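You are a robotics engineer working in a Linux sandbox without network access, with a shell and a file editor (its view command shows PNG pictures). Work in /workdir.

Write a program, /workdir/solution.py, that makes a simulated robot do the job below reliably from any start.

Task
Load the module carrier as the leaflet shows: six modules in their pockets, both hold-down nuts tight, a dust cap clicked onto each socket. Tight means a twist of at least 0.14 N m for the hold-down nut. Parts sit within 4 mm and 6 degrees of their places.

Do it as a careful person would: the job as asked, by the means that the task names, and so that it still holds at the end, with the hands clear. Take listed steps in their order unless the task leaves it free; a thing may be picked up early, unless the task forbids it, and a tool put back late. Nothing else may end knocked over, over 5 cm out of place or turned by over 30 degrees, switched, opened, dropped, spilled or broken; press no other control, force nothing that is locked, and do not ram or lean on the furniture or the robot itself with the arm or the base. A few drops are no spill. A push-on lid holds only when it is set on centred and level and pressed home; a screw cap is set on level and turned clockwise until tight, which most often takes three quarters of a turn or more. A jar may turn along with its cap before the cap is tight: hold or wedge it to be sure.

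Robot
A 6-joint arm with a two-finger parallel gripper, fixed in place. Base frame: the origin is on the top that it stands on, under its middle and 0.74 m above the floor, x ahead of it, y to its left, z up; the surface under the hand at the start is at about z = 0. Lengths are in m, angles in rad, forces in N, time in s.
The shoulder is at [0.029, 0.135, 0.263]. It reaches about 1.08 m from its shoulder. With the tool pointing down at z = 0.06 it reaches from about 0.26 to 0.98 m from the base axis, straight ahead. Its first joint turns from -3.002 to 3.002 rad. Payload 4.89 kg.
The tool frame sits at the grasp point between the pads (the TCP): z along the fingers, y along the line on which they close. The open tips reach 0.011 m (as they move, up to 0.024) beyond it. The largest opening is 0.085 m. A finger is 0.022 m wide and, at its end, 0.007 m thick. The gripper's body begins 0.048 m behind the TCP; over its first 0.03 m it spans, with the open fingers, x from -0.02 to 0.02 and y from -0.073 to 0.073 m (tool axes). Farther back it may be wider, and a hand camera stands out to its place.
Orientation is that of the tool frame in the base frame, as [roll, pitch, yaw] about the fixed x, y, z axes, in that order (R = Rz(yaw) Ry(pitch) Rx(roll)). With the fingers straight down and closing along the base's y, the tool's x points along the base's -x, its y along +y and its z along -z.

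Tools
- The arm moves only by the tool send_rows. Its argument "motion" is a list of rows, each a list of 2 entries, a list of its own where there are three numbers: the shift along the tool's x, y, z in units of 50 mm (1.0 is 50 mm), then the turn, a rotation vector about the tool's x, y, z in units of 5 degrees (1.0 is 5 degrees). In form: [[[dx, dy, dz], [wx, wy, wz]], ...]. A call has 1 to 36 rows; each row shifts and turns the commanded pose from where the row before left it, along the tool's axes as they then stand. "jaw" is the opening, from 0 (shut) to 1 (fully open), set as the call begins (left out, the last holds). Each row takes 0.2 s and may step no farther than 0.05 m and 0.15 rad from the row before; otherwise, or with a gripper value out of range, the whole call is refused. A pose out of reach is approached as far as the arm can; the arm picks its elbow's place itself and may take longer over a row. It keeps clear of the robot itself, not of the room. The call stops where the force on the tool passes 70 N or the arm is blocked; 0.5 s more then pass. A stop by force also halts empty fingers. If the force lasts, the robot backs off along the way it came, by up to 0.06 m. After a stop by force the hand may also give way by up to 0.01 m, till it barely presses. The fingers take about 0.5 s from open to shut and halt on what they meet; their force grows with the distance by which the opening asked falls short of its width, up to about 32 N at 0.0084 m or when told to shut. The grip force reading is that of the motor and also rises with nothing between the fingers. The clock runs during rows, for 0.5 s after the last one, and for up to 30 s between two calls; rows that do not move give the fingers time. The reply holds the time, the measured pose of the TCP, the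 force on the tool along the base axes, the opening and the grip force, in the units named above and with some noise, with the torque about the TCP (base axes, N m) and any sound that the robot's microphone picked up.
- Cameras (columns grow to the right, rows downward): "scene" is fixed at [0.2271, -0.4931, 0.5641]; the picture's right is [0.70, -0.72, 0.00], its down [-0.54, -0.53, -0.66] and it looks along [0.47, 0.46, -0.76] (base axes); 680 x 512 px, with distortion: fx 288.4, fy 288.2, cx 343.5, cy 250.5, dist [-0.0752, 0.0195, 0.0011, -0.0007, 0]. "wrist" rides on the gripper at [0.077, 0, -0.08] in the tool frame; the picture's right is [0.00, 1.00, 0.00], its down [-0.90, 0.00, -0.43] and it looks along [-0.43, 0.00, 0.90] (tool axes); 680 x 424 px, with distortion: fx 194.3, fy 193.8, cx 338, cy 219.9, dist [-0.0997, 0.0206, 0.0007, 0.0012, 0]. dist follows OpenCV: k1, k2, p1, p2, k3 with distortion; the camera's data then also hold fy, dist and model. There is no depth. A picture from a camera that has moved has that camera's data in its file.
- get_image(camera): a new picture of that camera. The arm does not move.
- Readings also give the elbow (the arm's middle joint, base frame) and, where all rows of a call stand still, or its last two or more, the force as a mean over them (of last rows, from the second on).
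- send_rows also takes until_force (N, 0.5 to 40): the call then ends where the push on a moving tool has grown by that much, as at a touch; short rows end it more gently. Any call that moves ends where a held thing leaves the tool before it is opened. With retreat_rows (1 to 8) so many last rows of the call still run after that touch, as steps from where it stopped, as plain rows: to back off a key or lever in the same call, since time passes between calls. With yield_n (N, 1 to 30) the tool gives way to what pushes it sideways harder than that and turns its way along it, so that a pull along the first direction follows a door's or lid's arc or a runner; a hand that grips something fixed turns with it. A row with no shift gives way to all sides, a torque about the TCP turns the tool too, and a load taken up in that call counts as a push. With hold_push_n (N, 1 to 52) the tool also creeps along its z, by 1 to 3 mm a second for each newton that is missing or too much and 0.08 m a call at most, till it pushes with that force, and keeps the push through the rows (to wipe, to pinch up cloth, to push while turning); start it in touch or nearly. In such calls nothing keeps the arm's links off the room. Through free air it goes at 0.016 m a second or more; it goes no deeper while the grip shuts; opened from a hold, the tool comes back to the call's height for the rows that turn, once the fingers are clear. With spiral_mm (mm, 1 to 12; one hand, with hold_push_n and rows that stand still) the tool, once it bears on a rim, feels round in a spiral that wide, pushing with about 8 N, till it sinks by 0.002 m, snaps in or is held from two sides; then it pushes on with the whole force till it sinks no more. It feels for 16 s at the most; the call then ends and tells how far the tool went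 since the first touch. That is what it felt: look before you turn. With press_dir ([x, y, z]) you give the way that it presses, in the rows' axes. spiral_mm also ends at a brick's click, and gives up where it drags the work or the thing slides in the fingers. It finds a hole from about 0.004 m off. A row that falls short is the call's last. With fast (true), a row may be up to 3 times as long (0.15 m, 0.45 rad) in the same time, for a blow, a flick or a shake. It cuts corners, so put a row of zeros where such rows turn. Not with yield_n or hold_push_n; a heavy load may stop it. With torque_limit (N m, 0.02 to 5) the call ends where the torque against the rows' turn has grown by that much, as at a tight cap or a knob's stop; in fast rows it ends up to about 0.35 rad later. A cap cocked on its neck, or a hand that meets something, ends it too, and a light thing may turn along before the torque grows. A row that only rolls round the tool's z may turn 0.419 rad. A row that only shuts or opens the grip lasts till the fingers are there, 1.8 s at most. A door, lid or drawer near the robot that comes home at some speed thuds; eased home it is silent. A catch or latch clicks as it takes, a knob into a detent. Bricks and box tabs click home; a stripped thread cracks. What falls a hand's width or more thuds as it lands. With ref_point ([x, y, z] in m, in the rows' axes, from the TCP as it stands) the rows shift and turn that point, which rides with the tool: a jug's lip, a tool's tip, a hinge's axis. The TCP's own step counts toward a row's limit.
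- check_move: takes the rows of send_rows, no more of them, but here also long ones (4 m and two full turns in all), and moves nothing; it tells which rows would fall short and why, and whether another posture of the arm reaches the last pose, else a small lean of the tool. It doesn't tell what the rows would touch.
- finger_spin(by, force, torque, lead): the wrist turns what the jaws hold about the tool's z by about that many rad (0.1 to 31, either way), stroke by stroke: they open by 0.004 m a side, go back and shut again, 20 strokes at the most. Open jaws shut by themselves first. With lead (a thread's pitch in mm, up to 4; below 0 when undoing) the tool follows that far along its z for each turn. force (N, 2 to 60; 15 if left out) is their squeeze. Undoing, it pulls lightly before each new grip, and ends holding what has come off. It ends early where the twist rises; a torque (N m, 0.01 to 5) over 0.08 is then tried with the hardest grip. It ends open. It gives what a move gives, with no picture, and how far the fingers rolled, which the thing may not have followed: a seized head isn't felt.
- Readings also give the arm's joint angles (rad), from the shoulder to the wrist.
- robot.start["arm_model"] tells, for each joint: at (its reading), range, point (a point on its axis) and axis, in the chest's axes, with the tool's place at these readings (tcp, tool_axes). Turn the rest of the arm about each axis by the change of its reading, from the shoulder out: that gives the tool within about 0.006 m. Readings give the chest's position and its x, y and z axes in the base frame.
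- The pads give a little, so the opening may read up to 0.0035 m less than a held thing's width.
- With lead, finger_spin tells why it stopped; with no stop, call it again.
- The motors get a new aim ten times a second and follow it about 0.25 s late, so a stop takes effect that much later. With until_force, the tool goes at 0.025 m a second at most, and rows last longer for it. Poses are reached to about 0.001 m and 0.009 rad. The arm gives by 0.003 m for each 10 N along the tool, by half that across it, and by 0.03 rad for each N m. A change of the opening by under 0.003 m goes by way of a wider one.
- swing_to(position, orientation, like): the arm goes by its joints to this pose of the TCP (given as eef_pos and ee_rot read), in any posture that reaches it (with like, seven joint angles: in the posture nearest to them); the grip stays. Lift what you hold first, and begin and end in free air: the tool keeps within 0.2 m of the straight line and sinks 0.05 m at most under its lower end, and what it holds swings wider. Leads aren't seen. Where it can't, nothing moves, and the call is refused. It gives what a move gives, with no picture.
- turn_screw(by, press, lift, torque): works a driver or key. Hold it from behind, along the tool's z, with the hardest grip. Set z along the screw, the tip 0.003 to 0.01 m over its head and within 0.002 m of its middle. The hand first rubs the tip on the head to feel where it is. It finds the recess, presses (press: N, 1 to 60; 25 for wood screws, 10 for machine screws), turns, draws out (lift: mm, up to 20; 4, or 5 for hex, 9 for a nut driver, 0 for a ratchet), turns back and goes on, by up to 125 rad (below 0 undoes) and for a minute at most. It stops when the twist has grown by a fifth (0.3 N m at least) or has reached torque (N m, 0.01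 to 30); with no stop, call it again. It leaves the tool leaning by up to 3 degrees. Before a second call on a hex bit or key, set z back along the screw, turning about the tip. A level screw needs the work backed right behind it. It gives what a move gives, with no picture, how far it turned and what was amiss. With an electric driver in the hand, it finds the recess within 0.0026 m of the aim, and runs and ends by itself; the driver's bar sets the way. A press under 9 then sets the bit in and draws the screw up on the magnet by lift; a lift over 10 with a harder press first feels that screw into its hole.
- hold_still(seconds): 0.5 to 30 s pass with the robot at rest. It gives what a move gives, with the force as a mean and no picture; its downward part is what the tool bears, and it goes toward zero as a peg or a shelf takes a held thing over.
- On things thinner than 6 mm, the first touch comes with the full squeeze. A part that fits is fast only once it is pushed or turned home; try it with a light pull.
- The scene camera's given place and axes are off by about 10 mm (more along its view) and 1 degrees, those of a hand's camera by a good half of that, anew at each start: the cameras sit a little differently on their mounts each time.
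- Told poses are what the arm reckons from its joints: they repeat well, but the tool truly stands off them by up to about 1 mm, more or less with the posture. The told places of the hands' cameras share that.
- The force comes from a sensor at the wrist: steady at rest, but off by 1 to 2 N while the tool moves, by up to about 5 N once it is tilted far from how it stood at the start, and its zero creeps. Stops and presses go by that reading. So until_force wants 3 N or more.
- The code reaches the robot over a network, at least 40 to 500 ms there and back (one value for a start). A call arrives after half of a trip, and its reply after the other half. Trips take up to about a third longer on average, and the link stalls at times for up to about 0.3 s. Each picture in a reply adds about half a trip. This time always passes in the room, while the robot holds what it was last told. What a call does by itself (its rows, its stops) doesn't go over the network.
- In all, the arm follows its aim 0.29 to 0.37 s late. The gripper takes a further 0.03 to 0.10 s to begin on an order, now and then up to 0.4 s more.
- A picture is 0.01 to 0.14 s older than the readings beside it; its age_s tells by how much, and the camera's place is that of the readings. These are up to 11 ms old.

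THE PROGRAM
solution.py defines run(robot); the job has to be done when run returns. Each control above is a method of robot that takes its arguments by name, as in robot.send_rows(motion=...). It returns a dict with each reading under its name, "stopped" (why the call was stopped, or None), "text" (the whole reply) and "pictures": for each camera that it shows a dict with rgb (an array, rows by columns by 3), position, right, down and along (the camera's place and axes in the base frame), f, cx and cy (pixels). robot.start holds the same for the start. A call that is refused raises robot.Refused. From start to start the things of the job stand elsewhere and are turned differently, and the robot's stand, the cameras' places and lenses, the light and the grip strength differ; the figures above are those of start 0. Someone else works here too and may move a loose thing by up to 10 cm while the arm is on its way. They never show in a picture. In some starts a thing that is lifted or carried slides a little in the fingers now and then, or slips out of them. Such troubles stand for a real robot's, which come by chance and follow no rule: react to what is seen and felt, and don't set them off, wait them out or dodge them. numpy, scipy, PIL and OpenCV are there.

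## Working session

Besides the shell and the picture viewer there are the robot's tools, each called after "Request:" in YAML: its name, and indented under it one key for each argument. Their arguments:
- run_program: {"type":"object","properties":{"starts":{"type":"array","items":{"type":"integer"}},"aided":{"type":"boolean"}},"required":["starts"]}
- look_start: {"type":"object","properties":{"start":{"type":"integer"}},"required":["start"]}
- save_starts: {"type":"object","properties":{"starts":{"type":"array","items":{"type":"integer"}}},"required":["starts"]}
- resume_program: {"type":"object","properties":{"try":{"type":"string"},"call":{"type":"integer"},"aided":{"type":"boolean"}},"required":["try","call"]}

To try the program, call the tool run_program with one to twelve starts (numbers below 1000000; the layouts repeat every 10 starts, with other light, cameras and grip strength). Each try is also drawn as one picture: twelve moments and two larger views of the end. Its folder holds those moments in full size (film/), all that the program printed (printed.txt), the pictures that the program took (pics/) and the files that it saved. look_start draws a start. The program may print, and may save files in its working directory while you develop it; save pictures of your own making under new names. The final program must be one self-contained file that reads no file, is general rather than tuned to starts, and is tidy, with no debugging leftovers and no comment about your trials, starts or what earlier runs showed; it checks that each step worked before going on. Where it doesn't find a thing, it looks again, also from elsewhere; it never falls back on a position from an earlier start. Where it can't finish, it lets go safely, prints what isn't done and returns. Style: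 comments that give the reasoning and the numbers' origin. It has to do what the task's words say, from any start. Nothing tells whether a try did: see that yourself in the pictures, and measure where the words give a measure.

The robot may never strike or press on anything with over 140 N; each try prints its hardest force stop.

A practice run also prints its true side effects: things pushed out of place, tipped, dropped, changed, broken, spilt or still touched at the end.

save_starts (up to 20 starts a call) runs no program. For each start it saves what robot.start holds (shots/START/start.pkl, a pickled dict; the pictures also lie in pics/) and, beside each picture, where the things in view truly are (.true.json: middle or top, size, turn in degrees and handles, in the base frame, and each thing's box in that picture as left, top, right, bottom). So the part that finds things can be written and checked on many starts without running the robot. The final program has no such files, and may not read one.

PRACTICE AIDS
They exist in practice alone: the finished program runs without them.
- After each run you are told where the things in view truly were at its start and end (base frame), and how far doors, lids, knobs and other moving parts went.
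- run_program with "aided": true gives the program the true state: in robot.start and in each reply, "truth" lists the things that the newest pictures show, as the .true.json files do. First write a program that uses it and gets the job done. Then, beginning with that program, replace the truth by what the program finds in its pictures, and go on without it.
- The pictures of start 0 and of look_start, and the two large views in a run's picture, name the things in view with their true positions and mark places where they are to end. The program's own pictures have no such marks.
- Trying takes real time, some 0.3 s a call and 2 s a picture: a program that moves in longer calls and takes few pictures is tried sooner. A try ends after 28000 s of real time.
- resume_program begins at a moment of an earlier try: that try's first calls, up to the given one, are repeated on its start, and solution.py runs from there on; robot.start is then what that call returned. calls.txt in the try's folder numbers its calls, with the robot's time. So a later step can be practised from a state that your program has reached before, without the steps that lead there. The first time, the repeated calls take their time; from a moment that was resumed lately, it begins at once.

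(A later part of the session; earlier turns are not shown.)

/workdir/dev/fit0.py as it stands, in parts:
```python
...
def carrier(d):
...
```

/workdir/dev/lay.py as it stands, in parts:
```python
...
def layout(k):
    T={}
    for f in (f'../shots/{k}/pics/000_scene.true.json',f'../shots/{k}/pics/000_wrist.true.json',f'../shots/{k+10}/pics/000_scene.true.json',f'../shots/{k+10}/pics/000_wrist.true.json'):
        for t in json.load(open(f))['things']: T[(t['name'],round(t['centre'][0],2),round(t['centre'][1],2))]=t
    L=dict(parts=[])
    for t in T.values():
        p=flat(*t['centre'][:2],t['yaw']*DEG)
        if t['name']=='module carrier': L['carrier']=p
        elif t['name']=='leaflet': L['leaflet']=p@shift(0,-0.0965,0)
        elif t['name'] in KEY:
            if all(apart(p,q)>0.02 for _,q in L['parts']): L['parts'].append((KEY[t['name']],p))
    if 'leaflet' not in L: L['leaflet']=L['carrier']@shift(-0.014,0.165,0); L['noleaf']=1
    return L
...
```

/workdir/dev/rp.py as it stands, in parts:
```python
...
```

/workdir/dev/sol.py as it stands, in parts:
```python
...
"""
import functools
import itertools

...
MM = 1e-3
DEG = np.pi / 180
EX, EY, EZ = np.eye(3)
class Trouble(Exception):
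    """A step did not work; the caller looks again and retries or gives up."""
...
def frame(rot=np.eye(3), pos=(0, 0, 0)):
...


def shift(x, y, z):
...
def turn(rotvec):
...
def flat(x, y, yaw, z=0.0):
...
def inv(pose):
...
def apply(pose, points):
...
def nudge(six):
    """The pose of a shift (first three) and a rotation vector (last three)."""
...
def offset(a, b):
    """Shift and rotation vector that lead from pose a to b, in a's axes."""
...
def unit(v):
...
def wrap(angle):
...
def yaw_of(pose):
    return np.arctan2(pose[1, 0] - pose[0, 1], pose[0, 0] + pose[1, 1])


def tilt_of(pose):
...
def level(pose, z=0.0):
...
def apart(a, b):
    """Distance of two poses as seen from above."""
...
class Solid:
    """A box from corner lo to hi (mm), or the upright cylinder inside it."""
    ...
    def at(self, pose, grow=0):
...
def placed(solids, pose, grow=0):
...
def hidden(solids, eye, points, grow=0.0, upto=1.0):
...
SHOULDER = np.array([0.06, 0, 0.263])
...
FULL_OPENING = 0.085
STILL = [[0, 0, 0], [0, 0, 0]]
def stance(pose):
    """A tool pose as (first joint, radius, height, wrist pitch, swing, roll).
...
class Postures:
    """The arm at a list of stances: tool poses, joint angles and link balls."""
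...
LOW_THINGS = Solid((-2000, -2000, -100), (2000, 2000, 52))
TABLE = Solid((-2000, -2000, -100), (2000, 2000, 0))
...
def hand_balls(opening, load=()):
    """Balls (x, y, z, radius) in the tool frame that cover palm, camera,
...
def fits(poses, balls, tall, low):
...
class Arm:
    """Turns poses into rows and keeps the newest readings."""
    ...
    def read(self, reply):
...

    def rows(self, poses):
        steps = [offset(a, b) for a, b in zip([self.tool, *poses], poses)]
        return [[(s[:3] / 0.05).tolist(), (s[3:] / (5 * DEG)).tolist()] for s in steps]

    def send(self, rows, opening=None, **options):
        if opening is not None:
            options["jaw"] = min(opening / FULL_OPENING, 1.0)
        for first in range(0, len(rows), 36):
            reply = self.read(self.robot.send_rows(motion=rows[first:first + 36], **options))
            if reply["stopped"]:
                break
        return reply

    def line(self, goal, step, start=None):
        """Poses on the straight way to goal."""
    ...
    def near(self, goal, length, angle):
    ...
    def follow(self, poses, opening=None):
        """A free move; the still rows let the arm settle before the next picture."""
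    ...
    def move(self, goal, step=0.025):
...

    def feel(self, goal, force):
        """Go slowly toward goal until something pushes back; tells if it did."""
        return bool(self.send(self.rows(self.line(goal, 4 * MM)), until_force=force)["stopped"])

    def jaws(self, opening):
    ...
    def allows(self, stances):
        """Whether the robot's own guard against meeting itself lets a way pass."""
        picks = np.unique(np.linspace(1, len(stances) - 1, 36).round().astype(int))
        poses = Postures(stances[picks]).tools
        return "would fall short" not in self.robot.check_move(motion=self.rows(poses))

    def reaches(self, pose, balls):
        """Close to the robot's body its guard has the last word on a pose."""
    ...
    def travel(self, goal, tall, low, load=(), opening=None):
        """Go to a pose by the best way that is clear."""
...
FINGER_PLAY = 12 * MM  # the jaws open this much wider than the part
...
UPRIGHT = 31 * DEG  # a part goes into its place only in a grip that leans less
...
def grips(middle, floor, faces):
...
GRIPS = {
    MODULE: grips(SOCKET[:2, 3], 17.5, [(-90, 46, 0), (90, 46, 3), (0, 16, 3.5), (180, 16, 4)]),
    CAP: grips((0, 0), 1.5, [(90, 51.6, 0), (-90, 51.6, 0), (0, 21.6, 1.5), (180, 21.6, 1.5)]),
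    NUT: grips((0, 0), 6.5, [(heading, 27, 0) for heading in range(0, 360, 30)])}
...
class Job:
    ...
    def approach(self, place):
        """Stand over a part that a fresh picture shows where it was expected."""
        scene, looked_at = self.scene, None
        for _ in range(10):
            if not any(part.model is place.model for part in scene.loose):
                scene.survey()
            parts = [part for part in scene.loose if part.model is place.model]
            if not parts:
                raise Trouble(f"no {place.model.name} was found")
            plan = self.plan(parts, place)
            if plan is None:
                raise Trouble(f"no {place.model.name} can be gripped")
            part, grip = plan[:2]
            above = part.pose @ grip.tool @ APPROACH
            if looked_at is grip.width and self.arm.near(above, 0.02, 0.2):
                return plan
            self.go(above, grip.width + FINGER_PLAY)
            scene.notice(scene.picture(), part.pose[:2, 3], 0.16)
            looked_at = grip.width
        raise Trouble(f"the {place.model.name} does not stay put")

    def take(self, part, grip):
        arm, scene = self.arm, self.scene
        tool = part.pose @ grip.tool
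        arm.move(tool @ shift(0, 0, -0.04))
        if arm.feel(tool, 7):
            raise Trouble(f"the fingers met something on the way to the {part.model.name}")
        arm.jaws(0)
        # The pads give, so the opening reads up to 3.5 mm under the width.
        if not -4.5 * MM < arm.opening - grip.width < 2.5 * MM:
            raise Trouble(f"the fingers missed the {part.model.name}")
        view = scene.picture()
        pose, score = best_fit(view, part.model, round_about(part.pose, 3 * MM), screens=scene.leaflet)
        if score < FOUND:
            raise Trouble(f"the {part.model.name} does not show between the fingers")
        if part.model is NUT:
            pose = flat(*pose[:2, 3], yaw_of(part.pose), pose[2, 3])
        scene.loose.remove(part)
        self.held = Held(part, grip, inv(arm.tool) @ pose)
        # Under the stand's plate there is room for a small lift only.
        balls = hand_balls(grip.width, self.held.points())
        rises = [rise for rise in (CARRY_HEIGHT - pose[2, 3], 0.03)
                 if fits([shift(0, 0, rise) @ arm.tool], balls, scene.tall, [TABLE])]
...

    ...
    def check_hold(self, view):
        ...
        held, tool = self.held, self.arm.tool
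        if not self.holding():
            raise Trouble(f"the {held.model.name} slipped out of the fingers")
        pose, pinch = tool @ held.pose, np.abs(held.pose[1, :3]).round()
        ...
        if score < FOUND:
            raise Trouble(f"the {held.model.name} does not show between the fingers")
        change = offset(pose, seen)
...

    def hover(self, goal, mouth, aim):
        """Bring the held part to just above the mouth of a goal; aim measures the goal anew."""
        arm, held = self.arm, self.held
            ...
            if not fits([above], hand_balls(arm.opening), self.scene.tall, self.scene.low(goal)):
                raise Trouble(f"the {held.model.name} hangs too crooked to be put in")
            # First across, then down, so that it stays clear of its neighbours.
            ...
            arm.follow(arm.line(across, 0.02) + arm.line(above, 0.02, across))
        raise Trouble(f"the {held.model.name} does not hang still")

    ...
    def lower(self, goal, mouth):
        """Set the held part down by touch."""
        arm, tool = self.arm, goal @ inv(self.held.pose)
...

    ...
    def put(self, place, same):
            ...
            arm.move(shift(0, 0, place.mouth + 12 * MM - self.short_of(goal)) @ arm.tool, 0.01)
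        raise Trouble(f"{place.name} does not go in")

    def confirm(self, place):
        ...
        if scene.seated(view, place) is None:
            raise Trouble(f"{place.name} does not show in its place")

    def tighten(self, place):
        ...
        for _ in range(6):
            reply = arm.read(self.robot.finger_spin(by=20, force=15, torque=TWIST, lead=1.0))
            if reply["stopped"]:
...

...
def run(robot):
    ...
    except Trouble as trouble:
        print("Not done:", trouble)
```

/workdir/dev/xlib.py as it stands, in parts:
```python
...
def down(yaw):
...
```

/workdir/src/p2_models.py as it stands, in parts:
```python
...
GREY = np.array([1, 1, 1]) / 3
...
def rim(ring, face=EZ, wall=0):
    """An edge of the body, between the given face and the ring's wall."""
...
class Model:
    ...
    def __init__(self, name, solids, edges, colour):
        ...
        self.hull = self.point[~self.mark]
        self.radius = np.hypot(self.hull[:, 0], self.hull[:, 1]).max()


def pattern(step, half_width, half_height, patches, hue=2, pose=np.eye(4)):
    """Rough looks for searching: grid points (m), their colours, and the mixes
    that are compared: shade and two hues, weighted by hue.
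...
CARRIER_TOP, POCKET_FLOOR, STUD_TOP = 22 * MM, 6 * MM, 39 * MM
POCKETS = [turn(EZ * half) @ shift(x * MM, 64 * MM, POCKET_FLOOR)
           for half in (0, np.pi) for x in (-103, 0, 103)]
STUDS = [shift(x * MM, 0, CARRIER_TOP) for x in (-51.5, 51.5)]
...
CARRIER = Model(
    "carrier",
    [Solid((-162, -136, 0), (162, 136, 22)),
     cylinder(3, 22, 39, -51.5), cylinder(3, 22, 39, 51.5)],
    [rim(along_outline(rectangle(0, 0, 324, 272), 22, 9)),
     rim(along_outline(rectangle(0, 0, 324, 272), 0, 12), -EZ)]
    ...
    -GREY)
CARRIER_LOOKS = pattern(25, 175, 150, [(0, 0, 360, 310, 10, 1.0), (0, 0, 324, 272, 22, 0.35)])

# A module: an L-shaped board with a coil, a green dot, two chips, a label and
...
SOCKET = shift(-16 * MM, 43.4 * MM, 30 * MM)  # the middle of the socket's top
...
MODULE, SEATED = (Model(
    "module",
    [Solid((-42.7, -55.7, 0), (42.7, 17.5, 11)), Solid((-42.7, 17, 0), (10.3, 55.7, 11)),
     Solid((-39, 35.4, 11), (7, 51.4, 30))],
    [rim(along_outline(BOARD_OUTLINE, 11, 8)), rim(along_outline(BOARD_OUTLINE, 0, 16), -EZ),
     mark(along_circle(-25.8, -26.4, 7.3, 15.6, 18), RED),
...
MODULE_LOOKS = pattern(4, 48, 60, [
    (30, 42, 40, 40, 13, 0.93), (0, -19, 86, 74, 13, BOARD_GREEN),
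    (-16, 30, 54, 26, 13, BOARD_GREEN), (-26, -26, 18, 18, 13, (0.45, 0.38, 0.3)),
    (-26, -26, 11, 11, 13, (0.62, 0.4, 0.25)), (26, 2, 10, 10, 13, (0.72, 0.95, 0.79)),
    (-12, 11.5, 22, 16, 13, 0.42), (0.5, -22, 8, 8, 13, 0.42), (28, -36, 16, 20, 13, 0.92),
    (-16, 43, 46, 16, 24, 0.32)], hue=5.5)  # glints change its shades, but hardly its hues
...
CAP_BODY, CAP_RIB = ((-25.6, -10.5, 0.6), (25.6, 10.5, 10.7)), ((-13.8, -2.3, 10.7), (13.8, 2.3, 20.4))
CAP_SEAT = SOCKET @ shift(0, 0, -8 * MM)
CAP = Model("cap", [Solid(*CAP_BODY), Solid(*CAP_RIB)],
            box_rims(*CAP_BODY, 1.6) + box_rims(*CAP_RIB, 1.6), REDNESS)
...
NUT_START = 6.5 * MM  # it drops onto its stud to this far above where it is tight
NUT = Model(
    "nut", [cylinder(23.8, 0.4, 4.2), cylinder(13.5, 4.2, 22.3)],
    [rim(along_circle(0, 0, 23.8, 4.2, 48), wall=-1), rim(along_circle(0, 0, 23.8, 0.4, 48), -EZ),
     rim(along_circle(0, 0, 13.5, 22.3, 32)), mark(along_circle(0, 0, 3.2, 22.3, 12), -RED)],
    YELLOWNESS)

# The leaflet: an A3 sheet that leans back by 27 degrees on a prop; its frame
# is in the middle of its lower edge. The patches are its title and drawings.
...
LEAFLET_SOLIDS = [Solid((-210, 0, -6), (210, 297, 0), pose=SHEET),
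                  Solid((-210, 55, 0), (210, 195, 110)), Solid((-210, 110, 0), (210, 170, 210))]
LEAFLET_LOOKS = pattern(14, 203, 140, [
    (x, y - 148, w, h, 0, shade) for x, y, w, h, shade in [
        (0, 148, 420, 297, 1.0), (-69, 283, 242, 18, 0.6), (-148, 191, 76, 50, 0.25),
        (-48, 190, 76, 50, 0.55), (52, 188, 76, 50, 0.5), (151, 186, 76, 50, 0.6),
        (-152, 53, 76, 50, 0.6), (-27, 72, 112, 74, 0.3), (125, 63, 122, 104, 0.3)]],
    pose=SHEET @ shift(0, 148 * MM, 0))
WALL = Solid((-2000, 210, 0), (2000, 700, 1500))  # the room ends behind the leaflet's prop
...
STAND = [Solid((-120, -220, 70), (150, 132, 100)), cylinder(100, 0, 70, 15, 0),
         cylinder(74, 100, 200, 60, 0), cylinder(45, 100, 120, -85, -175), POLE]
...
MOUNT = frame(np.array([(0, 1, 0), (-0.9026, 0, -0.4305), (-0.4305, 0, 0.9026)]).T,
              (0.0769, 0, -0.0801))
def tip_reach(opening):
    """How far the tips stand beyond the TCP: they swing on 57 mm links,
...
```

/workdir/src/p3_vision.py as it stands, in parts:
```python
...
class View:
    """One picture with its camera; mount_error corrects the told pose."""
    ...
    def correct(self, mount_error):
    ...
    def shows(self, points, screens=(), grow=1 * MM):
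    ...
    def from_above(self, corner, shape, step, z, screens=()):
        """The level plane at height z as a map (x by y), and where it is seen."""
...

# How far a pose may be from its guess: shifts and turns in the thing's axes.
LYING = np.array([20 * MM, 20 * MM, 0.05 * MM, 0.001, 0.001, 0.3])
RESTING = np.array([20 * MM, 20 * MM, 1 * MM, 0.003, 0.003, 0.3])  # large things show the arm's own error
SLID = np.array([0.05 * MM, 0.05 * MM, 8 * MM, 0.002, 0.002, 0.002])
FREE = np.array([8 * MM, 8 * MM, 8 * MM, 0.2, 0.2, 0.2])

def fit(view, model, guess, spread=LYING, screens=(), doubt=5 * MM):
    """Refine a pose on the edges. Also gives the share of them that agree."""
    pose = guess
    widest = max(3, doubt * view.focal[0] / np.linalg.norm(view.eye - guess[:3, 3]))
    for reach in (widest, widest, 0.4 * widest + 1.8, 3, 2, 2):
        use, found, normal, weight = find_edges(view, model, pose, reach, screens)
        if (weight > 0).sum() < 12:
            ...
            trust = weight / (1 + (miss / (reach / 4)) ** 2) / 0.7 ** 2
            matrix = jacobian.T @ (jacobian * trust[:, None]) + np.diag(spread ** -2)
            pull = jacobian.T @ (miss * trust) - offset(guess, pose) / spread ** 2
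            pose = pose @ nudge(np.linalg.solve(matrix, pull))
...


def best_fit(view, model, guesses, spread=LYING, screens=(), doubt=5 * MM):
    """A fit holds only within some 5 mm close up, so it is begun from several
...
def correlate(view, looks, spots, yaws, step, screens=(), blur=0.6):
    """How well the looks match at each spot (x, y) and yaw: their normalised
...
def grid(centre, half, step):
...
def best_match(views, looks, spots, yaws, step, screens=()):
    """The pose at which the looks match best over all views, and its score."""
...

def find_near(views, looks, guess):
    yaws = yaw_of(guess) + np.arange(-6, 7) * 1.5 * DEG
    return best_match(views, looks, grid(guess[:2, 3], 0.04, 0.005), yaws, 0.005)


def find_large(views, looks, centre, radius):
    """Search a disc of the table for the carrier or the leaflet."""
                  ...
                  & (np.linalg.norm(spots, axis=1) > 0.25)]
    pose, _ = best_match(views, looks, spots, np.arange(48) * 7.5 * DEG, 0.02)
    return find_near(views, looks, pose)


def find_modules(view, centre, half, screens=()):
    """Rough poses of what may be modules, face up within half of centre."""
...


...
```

View /workdir/pics/a.png

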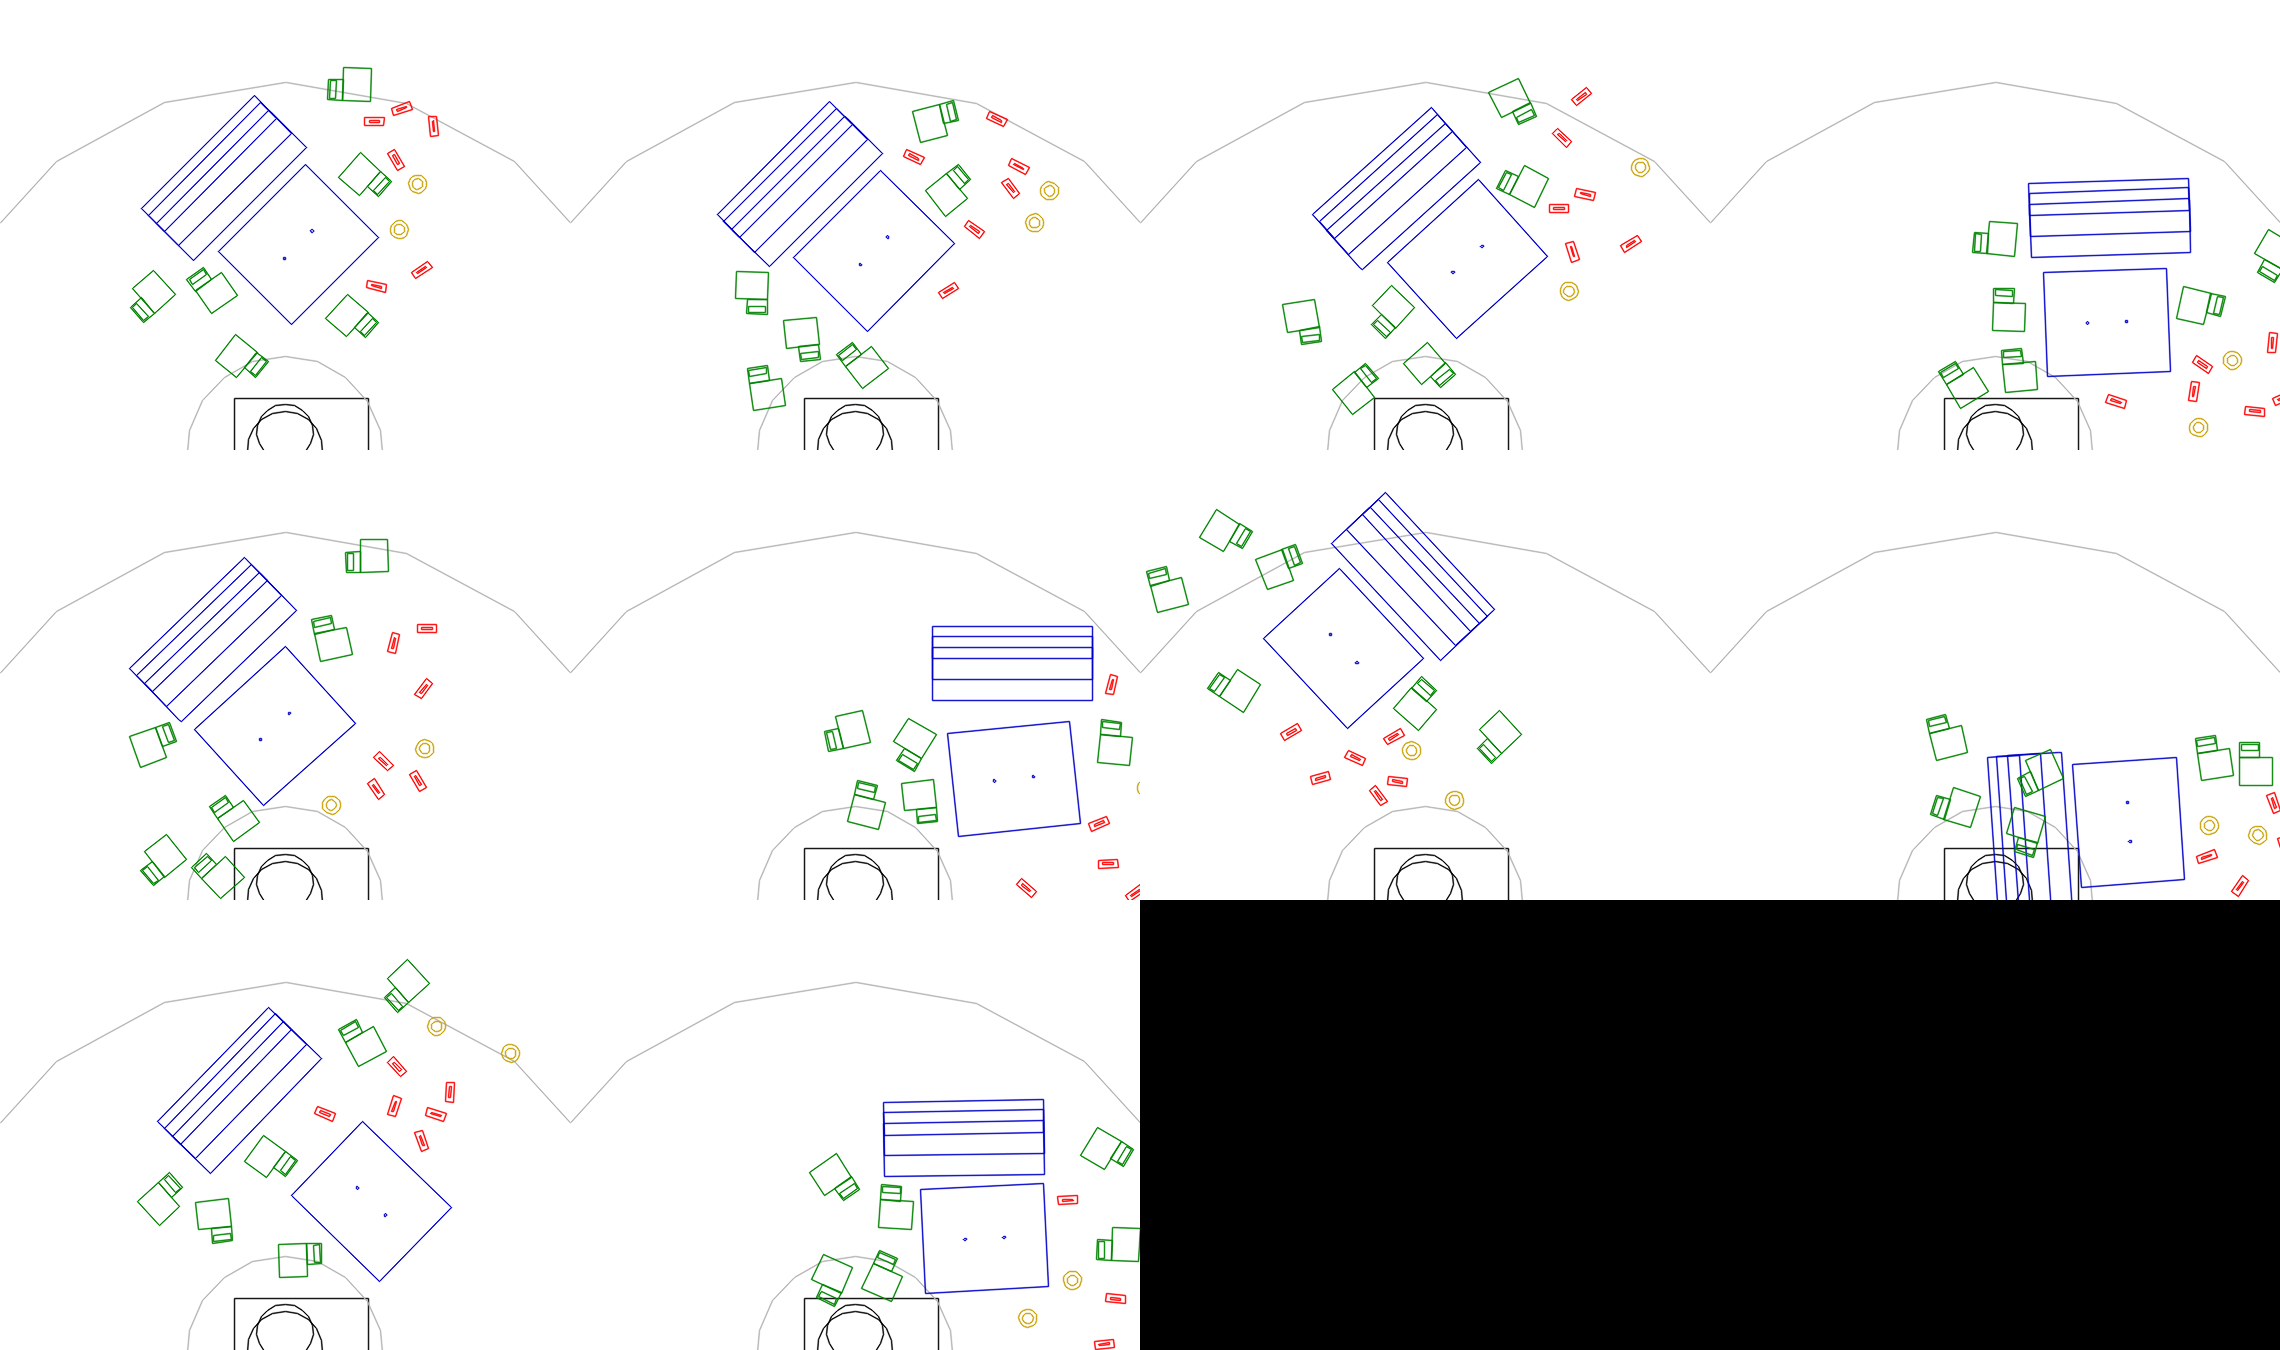

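```bash
cd /workdir/dev; python3 - <<'E'
s=open('lay.py').read()
s=s.replace("L['leaflet']=L['carrier']@shift(-0.014,0.165,0);","L['leaflet']=L['carrier']@(shift(-0.014,0.165,0) if k!=7 else flat(0.355,0.03,-90*DEG));")
open('lay.py','w').write(s)
E
cat > t15.py <<'E'
from lay import *
import time
BOARD=grips((26*MM,-19.1*MM),1.5,[(0,73.2,6),(180,73.2,6)])
TAB=grips((-16.2*MM,36*MM),1.5,[(90,53,6),(-90,53,6)])
def ok(model,pose,grip):
    tool, balls = pose @ grip.tool, hand_balls(min(grip.width + FINGER_PLAY,.085))
    poses = [tool @ shift(0, 0, -back) for back in (0, 0.015, 0.04, 0.07)]
    return fits(poses, balls, [], placed(model.solids,pose)+[TABLE])
def best(model,pose,G):
    for g in sorted(G,key=lambda g:g.cost):
        if ok(model,pose,g): return g
for k in range(10):
    L=layout(k); out=[]
    for m,p in L['parts']:
        g=best(m,p,GRIPS[m])
        if g is None or g.lean!=0:
            b=best(m,p,BOARD) if m is MODULE else None
            out.append('%s r%.2f %s/%s'%(m.name[0],np.linalg.norm(p[:2,3]),None if g is None else round(g.lean/DEG),None if b is None else round(b.lean/DEG)))
    print(k,out)
for name,spots in (('far',[(r*np.cos(.3),r*np.sin(.3)) for r in (0.98,1.02,1.06,1.10,1.14)]),('front',[(x,0) for x in (.16,.18,.2,.23,.26)]),('left',[(.08,y) for y in (.15,.17,.2,.23)]),('right',[(.05,y) for y in (-.24,-.27,-.3)])):
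    for sp in spots:
        row=''
        for m in (MODULE,CAP,NUT):
            for yaw in range(0,360 if m is MODULE else 180 if m is CAP else 15,15):
                p=flat(*sp,yaw*DEG); g=best(m,p,GRIPS[m])
                row+= '.' if g and abs(g.lean)<UPRIGHT else 'l' if g else 'B' if m is MODULE and best(m,p,BOARD) else 'X'
            row+=' '
        print(name,np.round(sp,2),row)
E
time python3 t15.py
```

```text
0 ['m r0.27 -30/30']
1 ['m r0.25 22/22', 'm r0.33 -15/0']
2 ['m r0.23 30/38', 'm r0.25 45/22', 'c r1.03 15/None']
3 ['m r0.23 22/None', 'm r0.21 22/52']
4 ['m r0.27 8/45', 'm r0.20 15/None', 'n r0.29 15/None']
5 ['m r0.32 -15/8', 'm r0.27 8/None', 'm r0.99 -22/None', 'c r0.45 8/None', 'c r0.94 8/None']
6 ['m r1.07 None/None', 'm r0.97 -8/0', 'm r1.11 38/None', 'c r0.31 22/None', 'c r0.33 8/None', 'n r0.29 15/None']
7 ['m r0.21 60/None', 'm r0.28 8/15', 'm r0.37 -8/0']
8 ['m r0.25 22/30', 'n r0.99 8/None']
9 ['m r0.22 15/None', 'm r0.21 60/30', 'c r0.94 8/None']
far [0.94 0.29] ........................ ............ . 
far [0.97 0.3 ] ................l....... ............ . 
far [1.01 0.31] ...l.......l...lBBlXllll ....l....... . 
far [1.05 0.33] l...l.....lllBBBBXXXXXXX lXllXXlXllXX l 
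far [1.09 0.34] XXllXXlXllXXXXBXXXXXXXXX XXXXXXXXXXXX X 
front [0.16 0.  ] llBBBXXXXXlllllll..lllll llllllllllll l 
front [0.18 0.  ] lllBBXlllllllll......lll llllllllllll l 
front [0.2 0. ] lllBlllllll..l........ll llllllllllll l 
front [0.23 0.  ] ..lllllll...l..........l .ll......lll . 
front [0.26 0.  ] l.ll.......l............ ............ . 
left [0.08 0.15] ......llBBBXlXlll..l.... .lll....ll.. . 
left [0.08 0.17] ....l...lBBlllll........ ...l........ . 
left [0.08 0.2 ] .....l...l.............. ............ . 
left [0.08 0.23] ......l................. ............ . 
right [ 0.05 -0.24] XXXXXXXl........ll.lBBBX l..lXXl..lXX . 
right [ 0.05 -0.27] XllllBB..............BBB l....Xl....X . 
right [ 0.05 -0.3 ] B.....................lB ............ . 
real	0m28.478s
user	0m28.264s
sys	0m0.089s
```

```bash
cd /workdir && python3 - <<'E'
s=open('src/p1_geometry.py').read()
s=s.replace("return np.arctan2(pose[1, 0] - pose[0, 1], pose[0, 0] + pose[1, 1])","return np.arctan2(pose[1, 0], pose[0, 0])")
s=s.replace("import functools\n","import collections\nimport functools\n")
open('src/p1_geometry.py','w').write(s)

s=open('src/p2_models.py').read()
s=s.replace('''CARRIER_LOOKS = pattern(25, 175, 150, [(0, 0, 360, 310, 10, 1.0), (0, 0, 324, 272, 22, 0.35)])
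''','''

def carrier_looks(modules=0):
    """Dark on the pale table, with paler patches where modules lie."""
    return pattern(25, 175, 150, [(0, 0, 360, 310, 10, 1.0), (0, 0, 324, 272, 22, 0.35)]
                   + [(*pocket[:2, 3] * 0.8 / MM, 80, 70, 22, 0.7) for pocket in POCKETS[:modules]])

''')
s=s.replace("(*pocket[:2, 3] * 0.8 / MM, 80, 70, 22, 0.7) for pocket in POCKETS[:modules]","(*apply(pocket, (0, -0.02, 0))[:2] / MM, 85, 73, 22, 0.7)\n                      for pocket in POCKETS[:modules]")
s=s.replace('''# The leaflet: an A3''','''# Turns about its x axis in which a part that fell can lie: on a face, or on two edges.
RESTS = {MODULE: (0,), CAP: (0, 90, 130, 180), NUT: (0, 120, 180)}

# The leaflet: an A3''')
s=s.replace('''        self.radius = np.hypot(self.hull[:, 0], self.hull[:, 1]).max()
''','''        self.radius = np.hypot(self.hull[:, 0], self.hull[:, 1]).max()

    def lowest(self, pose):
        return apply(pose, self.hull)[:, 2].min()
''')
open('src/p2_models.py','w').write(s)

s=open('src/p3_vision.py').read()
s=s.replace("# How far a pose may be from its guess: shifts and turns in the thing's axes.","# How far a pose may be from its guess: shifts and turns, in level axes that head as the thing does.")
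s=s.replace("FREE = np.array(","FALLEN = np.array([20 * MM, 20 * MM, 5 * MM, 0.01, 0.01, 0.3])\nFREE = np.array(")
s=s.replace('''    pose = guess
    widest''','''    pose = guess
    axes = np.kron(np.eye(2), (inv(level(guess)) @ guess)[:3, :3])
    prior = axes.T @ np.diag(spread ** -2) @ axes
    widest''')
s=s.replace("+ np.diag(spread ** -2)\n            pull = jacobian.T @ (miss * trust) - offset(guess, pose) / spread ** 2","+ prior\n            pull = jacobian.T @ (miss * trust) - prior @ offset(guess, pose)")
s=s.replace('''def find_large(views, looks, centre, radius):''','''def find_large(views, looks, centre, radius, yaws=np.arange(48) * 7.5 * DEG, screens=()):''')
s=s.replace('''    pose, _ = best_match(views, looks, spots, np.arange(48) * 7.5 * DEG, 0.02)
    return find_near(views, looks, pose)''','''    pose, _ = best_match(views, looks, spots, yaws, 0.02, screens)
    return find_near(views, looks, pose, screens)''')
s=s.replace('''def find_near(views, looks, guess):''','''def find_near(views, looks, guess, screens=()):''')
s=s.replace("grid(guess[:2, 3], 0.04, 0.005), yaws, 0.005)","grid(guess[:2, 3], 0.04, 0.005), yaws, 0.005, screens)")
a=s.index("def find_modules(")
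s=s[:a]+'''def find_modules(view, centre, half, rise, screens):
    """Rough poses of what may be modules, face up within half of centre, at the height rise."""
    step = 4 * MM
    n = round(half / step)
    corner = np.array(centre) - n * step
    rgb, seen = view.from_above(corner, (2 * n + 1, 2 * n + 1), step, rise + 12 * MM, screens)
    # Only spots with fine detail all round them are worth a closer test.
    shade = rgb @ GREY.astype(np.float32)
    detail = np.abs(shade - cv2.GaussianBlur(shade, (0, 0), 2.5)) > 0.04 * shade + 1
    busy = cv2.blur((detail & seen).astype(np.float32), (15, 15)) > 0.3
    spots = np.argwhere(busy[::2, ::2]) * 2 * step + corner
    if not len(spots):
        return []
    looks = MODULE_LOOKS[0] + rise * EZ, *MODULE_LOOKS[1:]
    yaws = np.arange(36) * 10 * DEG
    scores = correlate(view, looks, spots, yaws, step, screens, 1.0)
    found = []
    while scores.max() > 0.42 and len(found) < 12:
        i, k = np.unravel_index(scores.argmax(), scores.shape)
        scores[np.linalg.norm(spots - spots[i], axis=1) < 0.05] = 0
        found.append(best_match([view], looks, grid(spots[i], 8 * MM, 2 * MM),
                                yaws[k] + np.arange(-4, 5) * 2.5 * DEG, 2 * MM, screens))
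    return [level(pose, rise) for pose, score in found if score > 0.42]


def coloured(rgb, model):
    """Where a picture has the strong red of a cap or the yellow of a nut."""
    r, g, b = np.moveaxis(rgb, -1, 0)
    if model is CAP:
        return (r - g > 0.27 * r + 6) & (g - b < 0.15 * r + 2)
    return (g - b > 0.28 * r + 6) & (g > 0.7 * r) & (g < 1.05 * r)


def find_coloured(view, model, centre, half, rise, screens):
    """Rough poses of caps or nuts, by colour and size."""
    step = 2 * MM
    n = round(half / step)
    corner = np.array(centre) - n * step
    rgb, seen = view.from_above(corner, (2 * n + 1, 2 * n + 1), step, rise + 9 * MM, screens)
    _, labels = cv2.connectedComponents((coloured(rgb, model) & seen).astype(np.uint8))
    footprint = 4 * model.solids[0].half[0] * model.solids[0].half[1]
    found = []
    for label in np.flatnonzero(np.bincount(labels.ravel()) * step ** 2 > 0.4 * footprint)[1:]:
        cells = np.argwhere(labels == label) * step + corner
        sizes, axes = np.linalg.eigh(np.cov(cells.T))
        if sizes[1] < 0.035 ** 2:
            found.append(flat(*cells.mean(0), np.arctan2(axes[1, 1], axes[0, 1]), rise))
    return found


def candidates(view, model, centre, half, rise, screens):
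    if model is MODULE:
        return find_modules(view, centre, half, rise, screens)
    return find_coloured(view, model, centre, half, rise, screens)

'''
open('src/p3_vision.py','w').write(s)

s=open('src/p4_arm.py').read()
s=s.replace('''    def rows(self, poses):''','''    def call(self, control, **arguments):
        try:
            return getattr(self.robot, control)(**arguments)
        except self.robot.Refused as refusal:
            raise Trouble(f"{control} was refused: {refusal}") from refusal

    def rows(self, poses):''')
s=s.replace("self.read(self.robot.send_rows(motion=rows[first:first + 36], **options))",'self.read(self.call("send_rows", motion=rows[first:first + 36], **options))')
s=s.replace('self.robot.check_move(motion=self.rows(poses))','self.call("check_move", motion=self.rows(poses))')
s=s.replace('''    def feel(self,''','''    def rise(self, height, step=0.015):
        self.move(shift(0, 0, height) @ self.tool, step)

    def feel(self,''')
open('src/p4_arm.py','w').write(s)
E
cat > src/p5_grips.py <<'E'

# ------------------------------------------------------------------- grips

DOWN = turn(EX * np.pi)
FINGER_PLAY = 12 * MM  # the jaws open this much wider than the part
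APPROACH = shift(0, 0, -0.07)  # from here the part fills the middle of the picture
UPRIGHT = 31 * DEG  # a part goes into its place only in a grip that leans less
LEANS = np.array([0, 8, -8, 15, -15, 22, -22, 30, -30, 38, 45, 52, 60]) * DEG


class Grip:
    """A pinch on two opposite faces of a part; tool is the hand in the part's frame.

    The hand may lean about the line on which it closes (above zero: camera
    on top). The fingers' lowest corner stays at the height floor, and moves
    from the side of the face to its middle as the lean nears 45 degrees.
    """

    def __init__(self, middle, floor, heading, width, lean, cost):
        corner = np.copysign(11 * MM, -lean)
        self.tool = (flat(*middle, heading, floor) @ shift(corner * np.cos(2 * lean), 0, 0) @ DOWN
                     @ turn(EY * lean) @ shift(-corner, 0, -tip_reach(width)))
        self.width, self.lean = width, lean
        self.opening = min(width + FINGER_PLAY, FULL_OPENING)
        self.cost = cost + abs(lean) / (10 * DEG) * (1 if lean > 0 else 1.2)
        self.pinch = np.abs(self.tool[:3, 1]) > 0.99  # the part's axis along which the pads close


def grips(middle, floor, faces):
    return [Grip(middle, floor * MM, heading * DEG, width * MM, lean, cost)
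            for heading, width, cost in faces for lean in LEANS]


def all_round(width, cost):
    return [(heading, width, cost) for heading in range(0, 360, 30)]


# A module is held by its socket, with the tips above the components: best by
# the socket's ends, with the camera over the board. A cap is held by its ends
# or sides, and a nut by its hub, above the flange.
GRIPS = {
    MODULE: grips(SOCKET[:2, 3], 17.5, [(-90, 46, 0), (90, 46, 3), (0, 16, 3.5), (180, 16, 4)]),
    CAP: grips((0, 0), 1.5, [(90, 51.6, 0), (-90, 51.6, 0), (0, 21.6, 1.5), (180, 21.6, 1.5)]),
    NUT: grips((0, 0), 6.5, all_round(27, 0))}
# Rougher pinches are enough to drag a part into reach: askew on the socket or
# the cap, across the module's board, or on its coil.
DRAGS = {
    MODULE: (grips((26 * MM, -19 * MM), 1.5, [(0, 73, 0), (180, 73, 0)])
             + grips(SOCKET[:2, 3], 17.5, all_round(49, 1))
             + grips((-26 * MM, -26 * MM), 11.8, all_round(19, 4))),
    CAP: grips((0, 0), 1.5, all_round(56, 0)),
    NUT: grips((0, 0), 1.5, all_round(48, 0))}
# Turns about the upright that leave a part the same.
SAME = {MODULE: [np.eye(4)], CAP: [np.eye(4), turn(EZ * np.pi)],
        NUT: [turn(EZ * k * 30 * DEG) for k in range(12)]}
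E
cat > src/p6_scene.py <<'E'


# ----------------------------------------------------------- what is where

FOUND = 0.42  # true things agree on half of their edges or more, false ones on under a third


class Part:
    """A part at a pose; a fallen one does not lie flat and face up on the table."""

    def __init__(self, model, pose, fallen=False):
        self.model, self.pose, self.fallen = model, pose, fallen
        self.middle = apply(pose, 11 * MM * EZ)


class Place:
    """Where a part belongs. seat is its pose there in the carrier's frame, or
    for a cap in that of the module under it; mouth is how far above the seat
    the part first meets the rim."""

    def __init__(self, name, model, seat, mouth, under=None):
        self.name, self.model, self.seat, self.mouth, self.under = name, model, seat, mouth, under
        self.filled = self.fastened = self.done = False

    def pose(self, carrier):
        return (self.under.pose(carrier) if self.under else carrier) @ self.seat


def round_about(pose, length):
    """A pose and its neighbours on the table, as guesses for a fit."""
    return [shift(x * length, y * length, 0) @ pose for x, y in
            ((0, 0), (1, 0), (-1, 0), (0, 1), (0, -1), (1, 1), (-1, -1), (1, -1), (-1, 1))]


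def in_line(view, a, b):
    """How far part b's middle is from the line of sight through that of a."""
    return np.linalg.norm(np.cross(unit(a.middle - view.eye), b.middle - view.eye))


class Scene:
    """Finds the things of the job and keeps track of them."""

    def __init__(self, arm):
        self.arm = arm
        self.mount_error = np.zeros(6)
        self.carrier = None
        self.leaflet = []
        # Until the leaflet is found it could stand anywhere, 0.265 m high.
        self.tall = [Solid((-2000, -2000, 0), (2000, 2000, 265))]
        self.places, self.loose = [], []
        self.table = []  # spots that are known to be on the table
        self.drops = []  # (model, spot) where a part left the fingers

    def loaded(self, but=None):
        return [Part(place.model, place.pose(self.carrier))
                for place in self.places if place.filled and place is not but]

    def screens(self, but=None):
        return self.leaflet + [solid for part in self.loaded(but)
                               for solid in placed(part.model.solids, part.pose)]

    def low(self, near=None, but=None):
        """Solids of the carrier and the parts; loose ones with 2 mm to spare."""
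        if self.carrier is None:
            return []
        solids = placed(CARRIER.solids, self.carrier)
        for parts, grow in ((self.loaded(), 0), (self.loose, 2)):
            solids += [solid for part in parts if part is not but
                       for solid in placed(part.model.solids, part.pose, grow)]
        return [s for s in solids if near is None or s.distance(near[:3, 3]) < 0.2]

    def picture(self):
        view = View(self.arm.call("get_image", camera="wrist")["pictures"]["wrist"],
                    self.arm.opening, self.mount_error)
        self.arm.tool = view.tool  # moves then start from the very pose that was measured from
        return view

    def overview(self):
        return View(self.arm.call("get_image", camera="scene")["pictures"]["scene"])

    def look_at(self, spot, distance, roll=None):
        """A picture of a spot (x, y) from a clear pose, with the wrist rolled about so."""
        roll = stance(self.arm.tool)[5] if roll is None else roll
        balls, aim = hand_balls(FULL_OPENING), np.r_[spot, 0.01]
        options = []
        for lean, heading in itertools.product((0, 20, 40, 55, -20), range(0, 360, 20)):
            pose = (flat(*spot, heading * DEG, 0.01) @ DOWN @ turn(EY * lean * DEG)
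                    @ shift(0, 0, -distance))
            options.append((abs(lean) / 15 + abs(stance(pose)[5] - roll), pose))
        for _, pose in sorted(options, key=lambda option: option[0]):
            if (fits([pose], balls, self.tall, [LOW_THINGS])
                    and not hidden(STAND + self.leaflet, apply(pose, MOUNT[:3, 3]), aim)
                    and self.arm.reaches(pose, balls)):
                self.arm.travel(pose, self.tall, self.low(), opening=FULL_OPENING)
                return self.picture()
        raise Trouble("no clear pose to look from")

    # Getting the bearings

    def find_carrier(self):
        """The first, rough find. Gives the pictures that were used."""
        arm = self.arm
        arm.rise(max(0, 0.31 - arm.tool[2, 3]), 0.025)
        home = stance(arm.tool)
        for sweep, roll in ((0, 0), (0.4, 1.5), (-0.4, -1.5), (0, 2.8)):
            if roll:
                arm.travel(Postures([np.r_[home[0] + sweep, home[1:5], roll]]).tools[0], self.tall, [])
            views = [self.overview(), self.picture()]
            guess, _ = find_large(views, carrier_looks(), (0.15, 0), 0.85)
            try:
                views.append(self.look_at(guess[:2, 3], 0.3))
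            except Trouble:
                continue
            guess, _ = find_near(views[-1:], carrier_looks(), guess)
            pose, score = best_fit(views[-1], CARRIER, round_about(guess, 6 * MM), FREE)
            if score > FOUND:
                self.carrier = level(pose)
                return views
        raise Trouble("the carrier was not found")

    def find_leaflet(self, views):
        """The leaflet stands near the carrier; look round until two searches agree."""
        roll, before = stance(self.arm.tool)[5], None
        for turns in (1, 0.5, 1.5, 0.25):
            views.append(self.look_at(self.carrier[:2, 3], 0.3, wrap(roll + turns * np.pi)))
            pose, score = find_large(views, LEAFLET_LOOKS, self.carrier[:2, 3], 0.55)
            if score > 0.55 or (score > 0.3 and before is not None and apart(before, pose) < 0.04):
                return pose
            before = pose
        raise Trouble("the leaflet was not found")

    def stand_leaflet(self, pose):
        self.leaflet = placed(LEAFLET_SOLIDS, pose)
        self.tall = self.leaflet + [WALL.at(pose)]

    def calibrate(self):
        """Four views of the carrier, a quarter turn apart, show how the camera really sits."""
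        for _ in range(3):
            views = [self.look_at(self.carrier[:2, 3], 0.16, roll) for roll in (-2.3, -0.8, 0.8, 2.3)]
            steps = [offset(self.carrier, find_near([view], carrier_looks(), self.carrier)[0])
                     for view in views]
            self.mount_error, carrier = calibrate(views, self.carrier @ nudge(np.mean(steps, 0)),
                                                  self.leaflet)
            checks = [fit(view, CARRIER, carrier, RESTING, self.leaflet) for view in views]
            if all(score > 0.6 and apart(pose, carrier) < 1 * MM for pose, score in checks):
                self.carrier = carrier
                return views
            # Most likely the carrier was moved between the pictures.
            self.mount_error = np.zeros(6)
            self.carrier, _ = find_large(views[-1:], carrier_looks(), self.carrier[:2, 3], 0.15)
        raise Trouble("the hand camera could not be calibrated")

    def get_bearings(self):
        views = self.find_carrier()
        leaflet = self.find_leaflet(views)
        self.stand_leaflet(leaflet)
        views = views[2:] + self.calibrate()
        for view in views:
            view.correct(self.mount_error)
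        closer, score = find_near(views, LEAFLET_LOOKS, leaflet)
        self.stand_leaflet(closer if score > 0.35 else leaflet)

        # The leaflet fills the far row first, or the left one as seen by its reader.
        if np.cos(yaw_of(self.carrier) - yaw_of(leaflet) - 45 * DEG) < 0:
            self.carrier = self.carrier @ turn(EZ * np.pi)
        pockets = [Place(f"module {k + 1}", MODULE, pose, CARRIER_TOP - POCKET_FLOOR)
                   for k, pose in enumerate(POCKETS)]
        studs = [Place(f"nut {k + 1}", NUT, stud @ shift(0, 0, NUT_START), STUD_TOP - CARRIER_TOP - NUT_START)
                 for k, stud in enumerate(STUDS)]
        sockets = [Place(f"cap {k + 1}", CAP, CAP_SEAT, 8 * MM, pocket) for k, pocket in enumerate(pockets)]
        self.places = pockets + studs + sockets
        self.table = list(apply(self.carrier, CARRIER.hull)[:, :2])
        for view in views[-4:]:
            self.notice(view, self.carrier[:2, 3], 0.45)

    # Loose parts

    def measure(self, view, model, guess):
        """(score, part) for a part that lies flat on the table near the guess."""
        pose, score = best_fit(view, model, round_about(guess, 4 * MM)[:5], screens=self.leaflet)
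        return score, Part(model, shift(*pose[:2, 3], 0) if model is NUT else level(pose))

    def measure_fallen(self, view, model, guess):
        """The same for a part that lies on something, or on its side or back.
        With more freedom any fit is better, so the score is marked down."""
        guesses = []
        if model is MODULE:
            guesses = [guess @ turn(np.array(tilt) * 10 * DEG) for tilt in (0 * EX, EX, -EX, EY, -EY)]
        for rest in RESTS[model] if model is not MODULE else ():
            headings = 1 if rest % 180 == 0 else 2 if model is CAP else 12
            for yaw in np.arange(headings) * 2 * np.pi / headings:
                pose = guess @ turn(EZ * yaw) @ turn(EX * rest * DEG) @ shift(0, 0, -9 * MM)
                guesses.append(shift(0, 0, guess[2, 3] - model.lowest(pose)) @ pose)
        pose, score = max((fit(view, model, pose, FREE if model is MODULE else FALLEN, self.leaflet)
                           for pose in guesses), key=lambda found: found[1])
        if model.lowest(pose) < -6 * MM:
            score = 0
        return score - 0.1, Part(model, pose, fallen=True)

    def detect(self, view, centre, half):
        found = []
        for model in (MODULE, NUT, CAP):
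            loaded = [part for part in self.loaded() if part.model is model]
            screens = self.leaflet + [solid for part in loaded for solid in placed(model.solids, part.pose)]
            options = [self.measure(view, model, guess)
                       for guess in candidates(view, model, centre, half, 0, screens)]
            for kind, spot in self.drops:
                if kind is model and np.linalg.norm(np.r_[spot, 0] - view.eye) < 0.35:
                    options += [self.measure_fallen(view, model, guess) for rise in (0, 20 * MM)
                                for guess in candidates(view, model, spot, 0.16, rise, screens)]
            for score, part in sorted(options, key=lambda option: -option[0]):
                if (score > FOUND and all(np.linalg.norm(part.middle - other.middle) > 8 * MM for other in loaded)
                        and all(in_line(view, part, other) > 0.4 * model.radius
                                for other in found if other.model is model)):
                    upright = tilt_of(part.pose) < 3 * DEG and abs(part.pose[2, 3]) < 4 * MM
                    found.append(self.measure(view, model, level(part.pose))[1]
                                 if part.fallen and upright else part)
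        return found

    def plain(self, view, spots):
        """Which spots (x, y) the view shows near and steeply enough to find a part there."""
        points = np.c_[np.reshape(spots, (-1, 2)), np.full(np.size(spots) // 2, 0.01)]
        corners = points[:, None] + np.c_[grid((0, 0), 0.035, 0.035), np.zeros(9)]
        distance = np.linalg.norm(points - view.eye, axis=1)
        return view.shows(corners, self.leaflet).all(1) & (distance < min(0.5, 1.7 * view.eye[2]))

    def notice(self, view, centre, half):
        """Bring the list of loose parts up to date with a hand picture."""
        fresh = [part for part in self.detect(view, centre, half + 0.05)
                 if np.linalg.norm(part.middle - view.eye) < 0.6]
        self.table += [part.middle[:2] for part in fresh]

        def outdated(old):
            return (any(apart(old.pose, new.pose) < old.model.radius for new in fresh if new.model is old.model)
                    or (np.abs(old.middle[:2] - centre).max() < half and self.plain(view, old.middle[:2])[0]))

        self.loose = fresh + [old for old in self.loose if not outdated(old)]

    def lacking(self, model):
        """Whether fewer such parts are known than are still needed."""
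        return (sum(part.model is model for part in self.loose)
                < sum(place.model is model and not place.filled for place in self.places))

    def survey(self, models):
        """Look where the scene camera hints at parts, then at the rest of the
        table round the carrier, until all such parts are known."""
        if not any(map(self.lacking, models)):
            return
        middle = self.carrier[:2, 3]
        hints = [part.middle[:2] for part in self.detect(self.overview(), middle, 0.75)
                 if part.model in models and all(apart(part.pose, other.pose) > 0.04 for other in self.loose)]
        cells = sorted(grid(middle, 0.66, 0.06), key=lambda cell: np.linalg.norm(cell - middle))
        cells = [cell for cell in cells if np.linalg.norm(cell - middle) < 0.66 and all(
            solid.distance(np.r_[cell, 0.05]) > 0.02 for solid in STAND + self.tall)]
        spots = np.array(hints + cells)
        while any(map(self.lacking, models)) and len(spots):
            # The hand stays within 0.45 m of the carrier, well off the side walls.
            aim = middle + (spots[0] - middle) * min(1, 0.45 / (np.linalg.norm(spots[0] - middle) + MM))
            spots = spots[1:]
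            try:
                view = self.look_at(aim, 0.22)
            except Trouble:
                continue
            self.notice(view, aim, 0.4)
            spots = spots[~self.plain(view, spots)]

    # The carrier and what is on it

    def track_carrier(self, view, screens=()):
        """The carrier is loose, so it is measured anew for each part, and
        searched for within the 10 cm by which someone may have moved it."""
        pose, score = best_fit(view, CARRIER, round_about(self.carrier, 6 * MM), RESTING,
                               self.screens() + list(screens))
        if score < 0.65:
            screens = self.leaflet + list(screens)
            looks = carrier_looks(sum(part.model is MODULE for part in self.loaded()))
            guess, _ = find_large([view], looks, self.carrier[:2, 3], 0.12,
                                  yaw_of(self.carrier) + np.arange(-6, 7) * 7.5 * DEG, screens)
            pose, score = best_fit(view, CARRIER, round_about(guess, 6 * MM), RESTING, screens)
        if score < 0.55:
            raise Trouble("the carrier does not show")
        self.carrier = pose

    def seated(self, view, place, screens=()):
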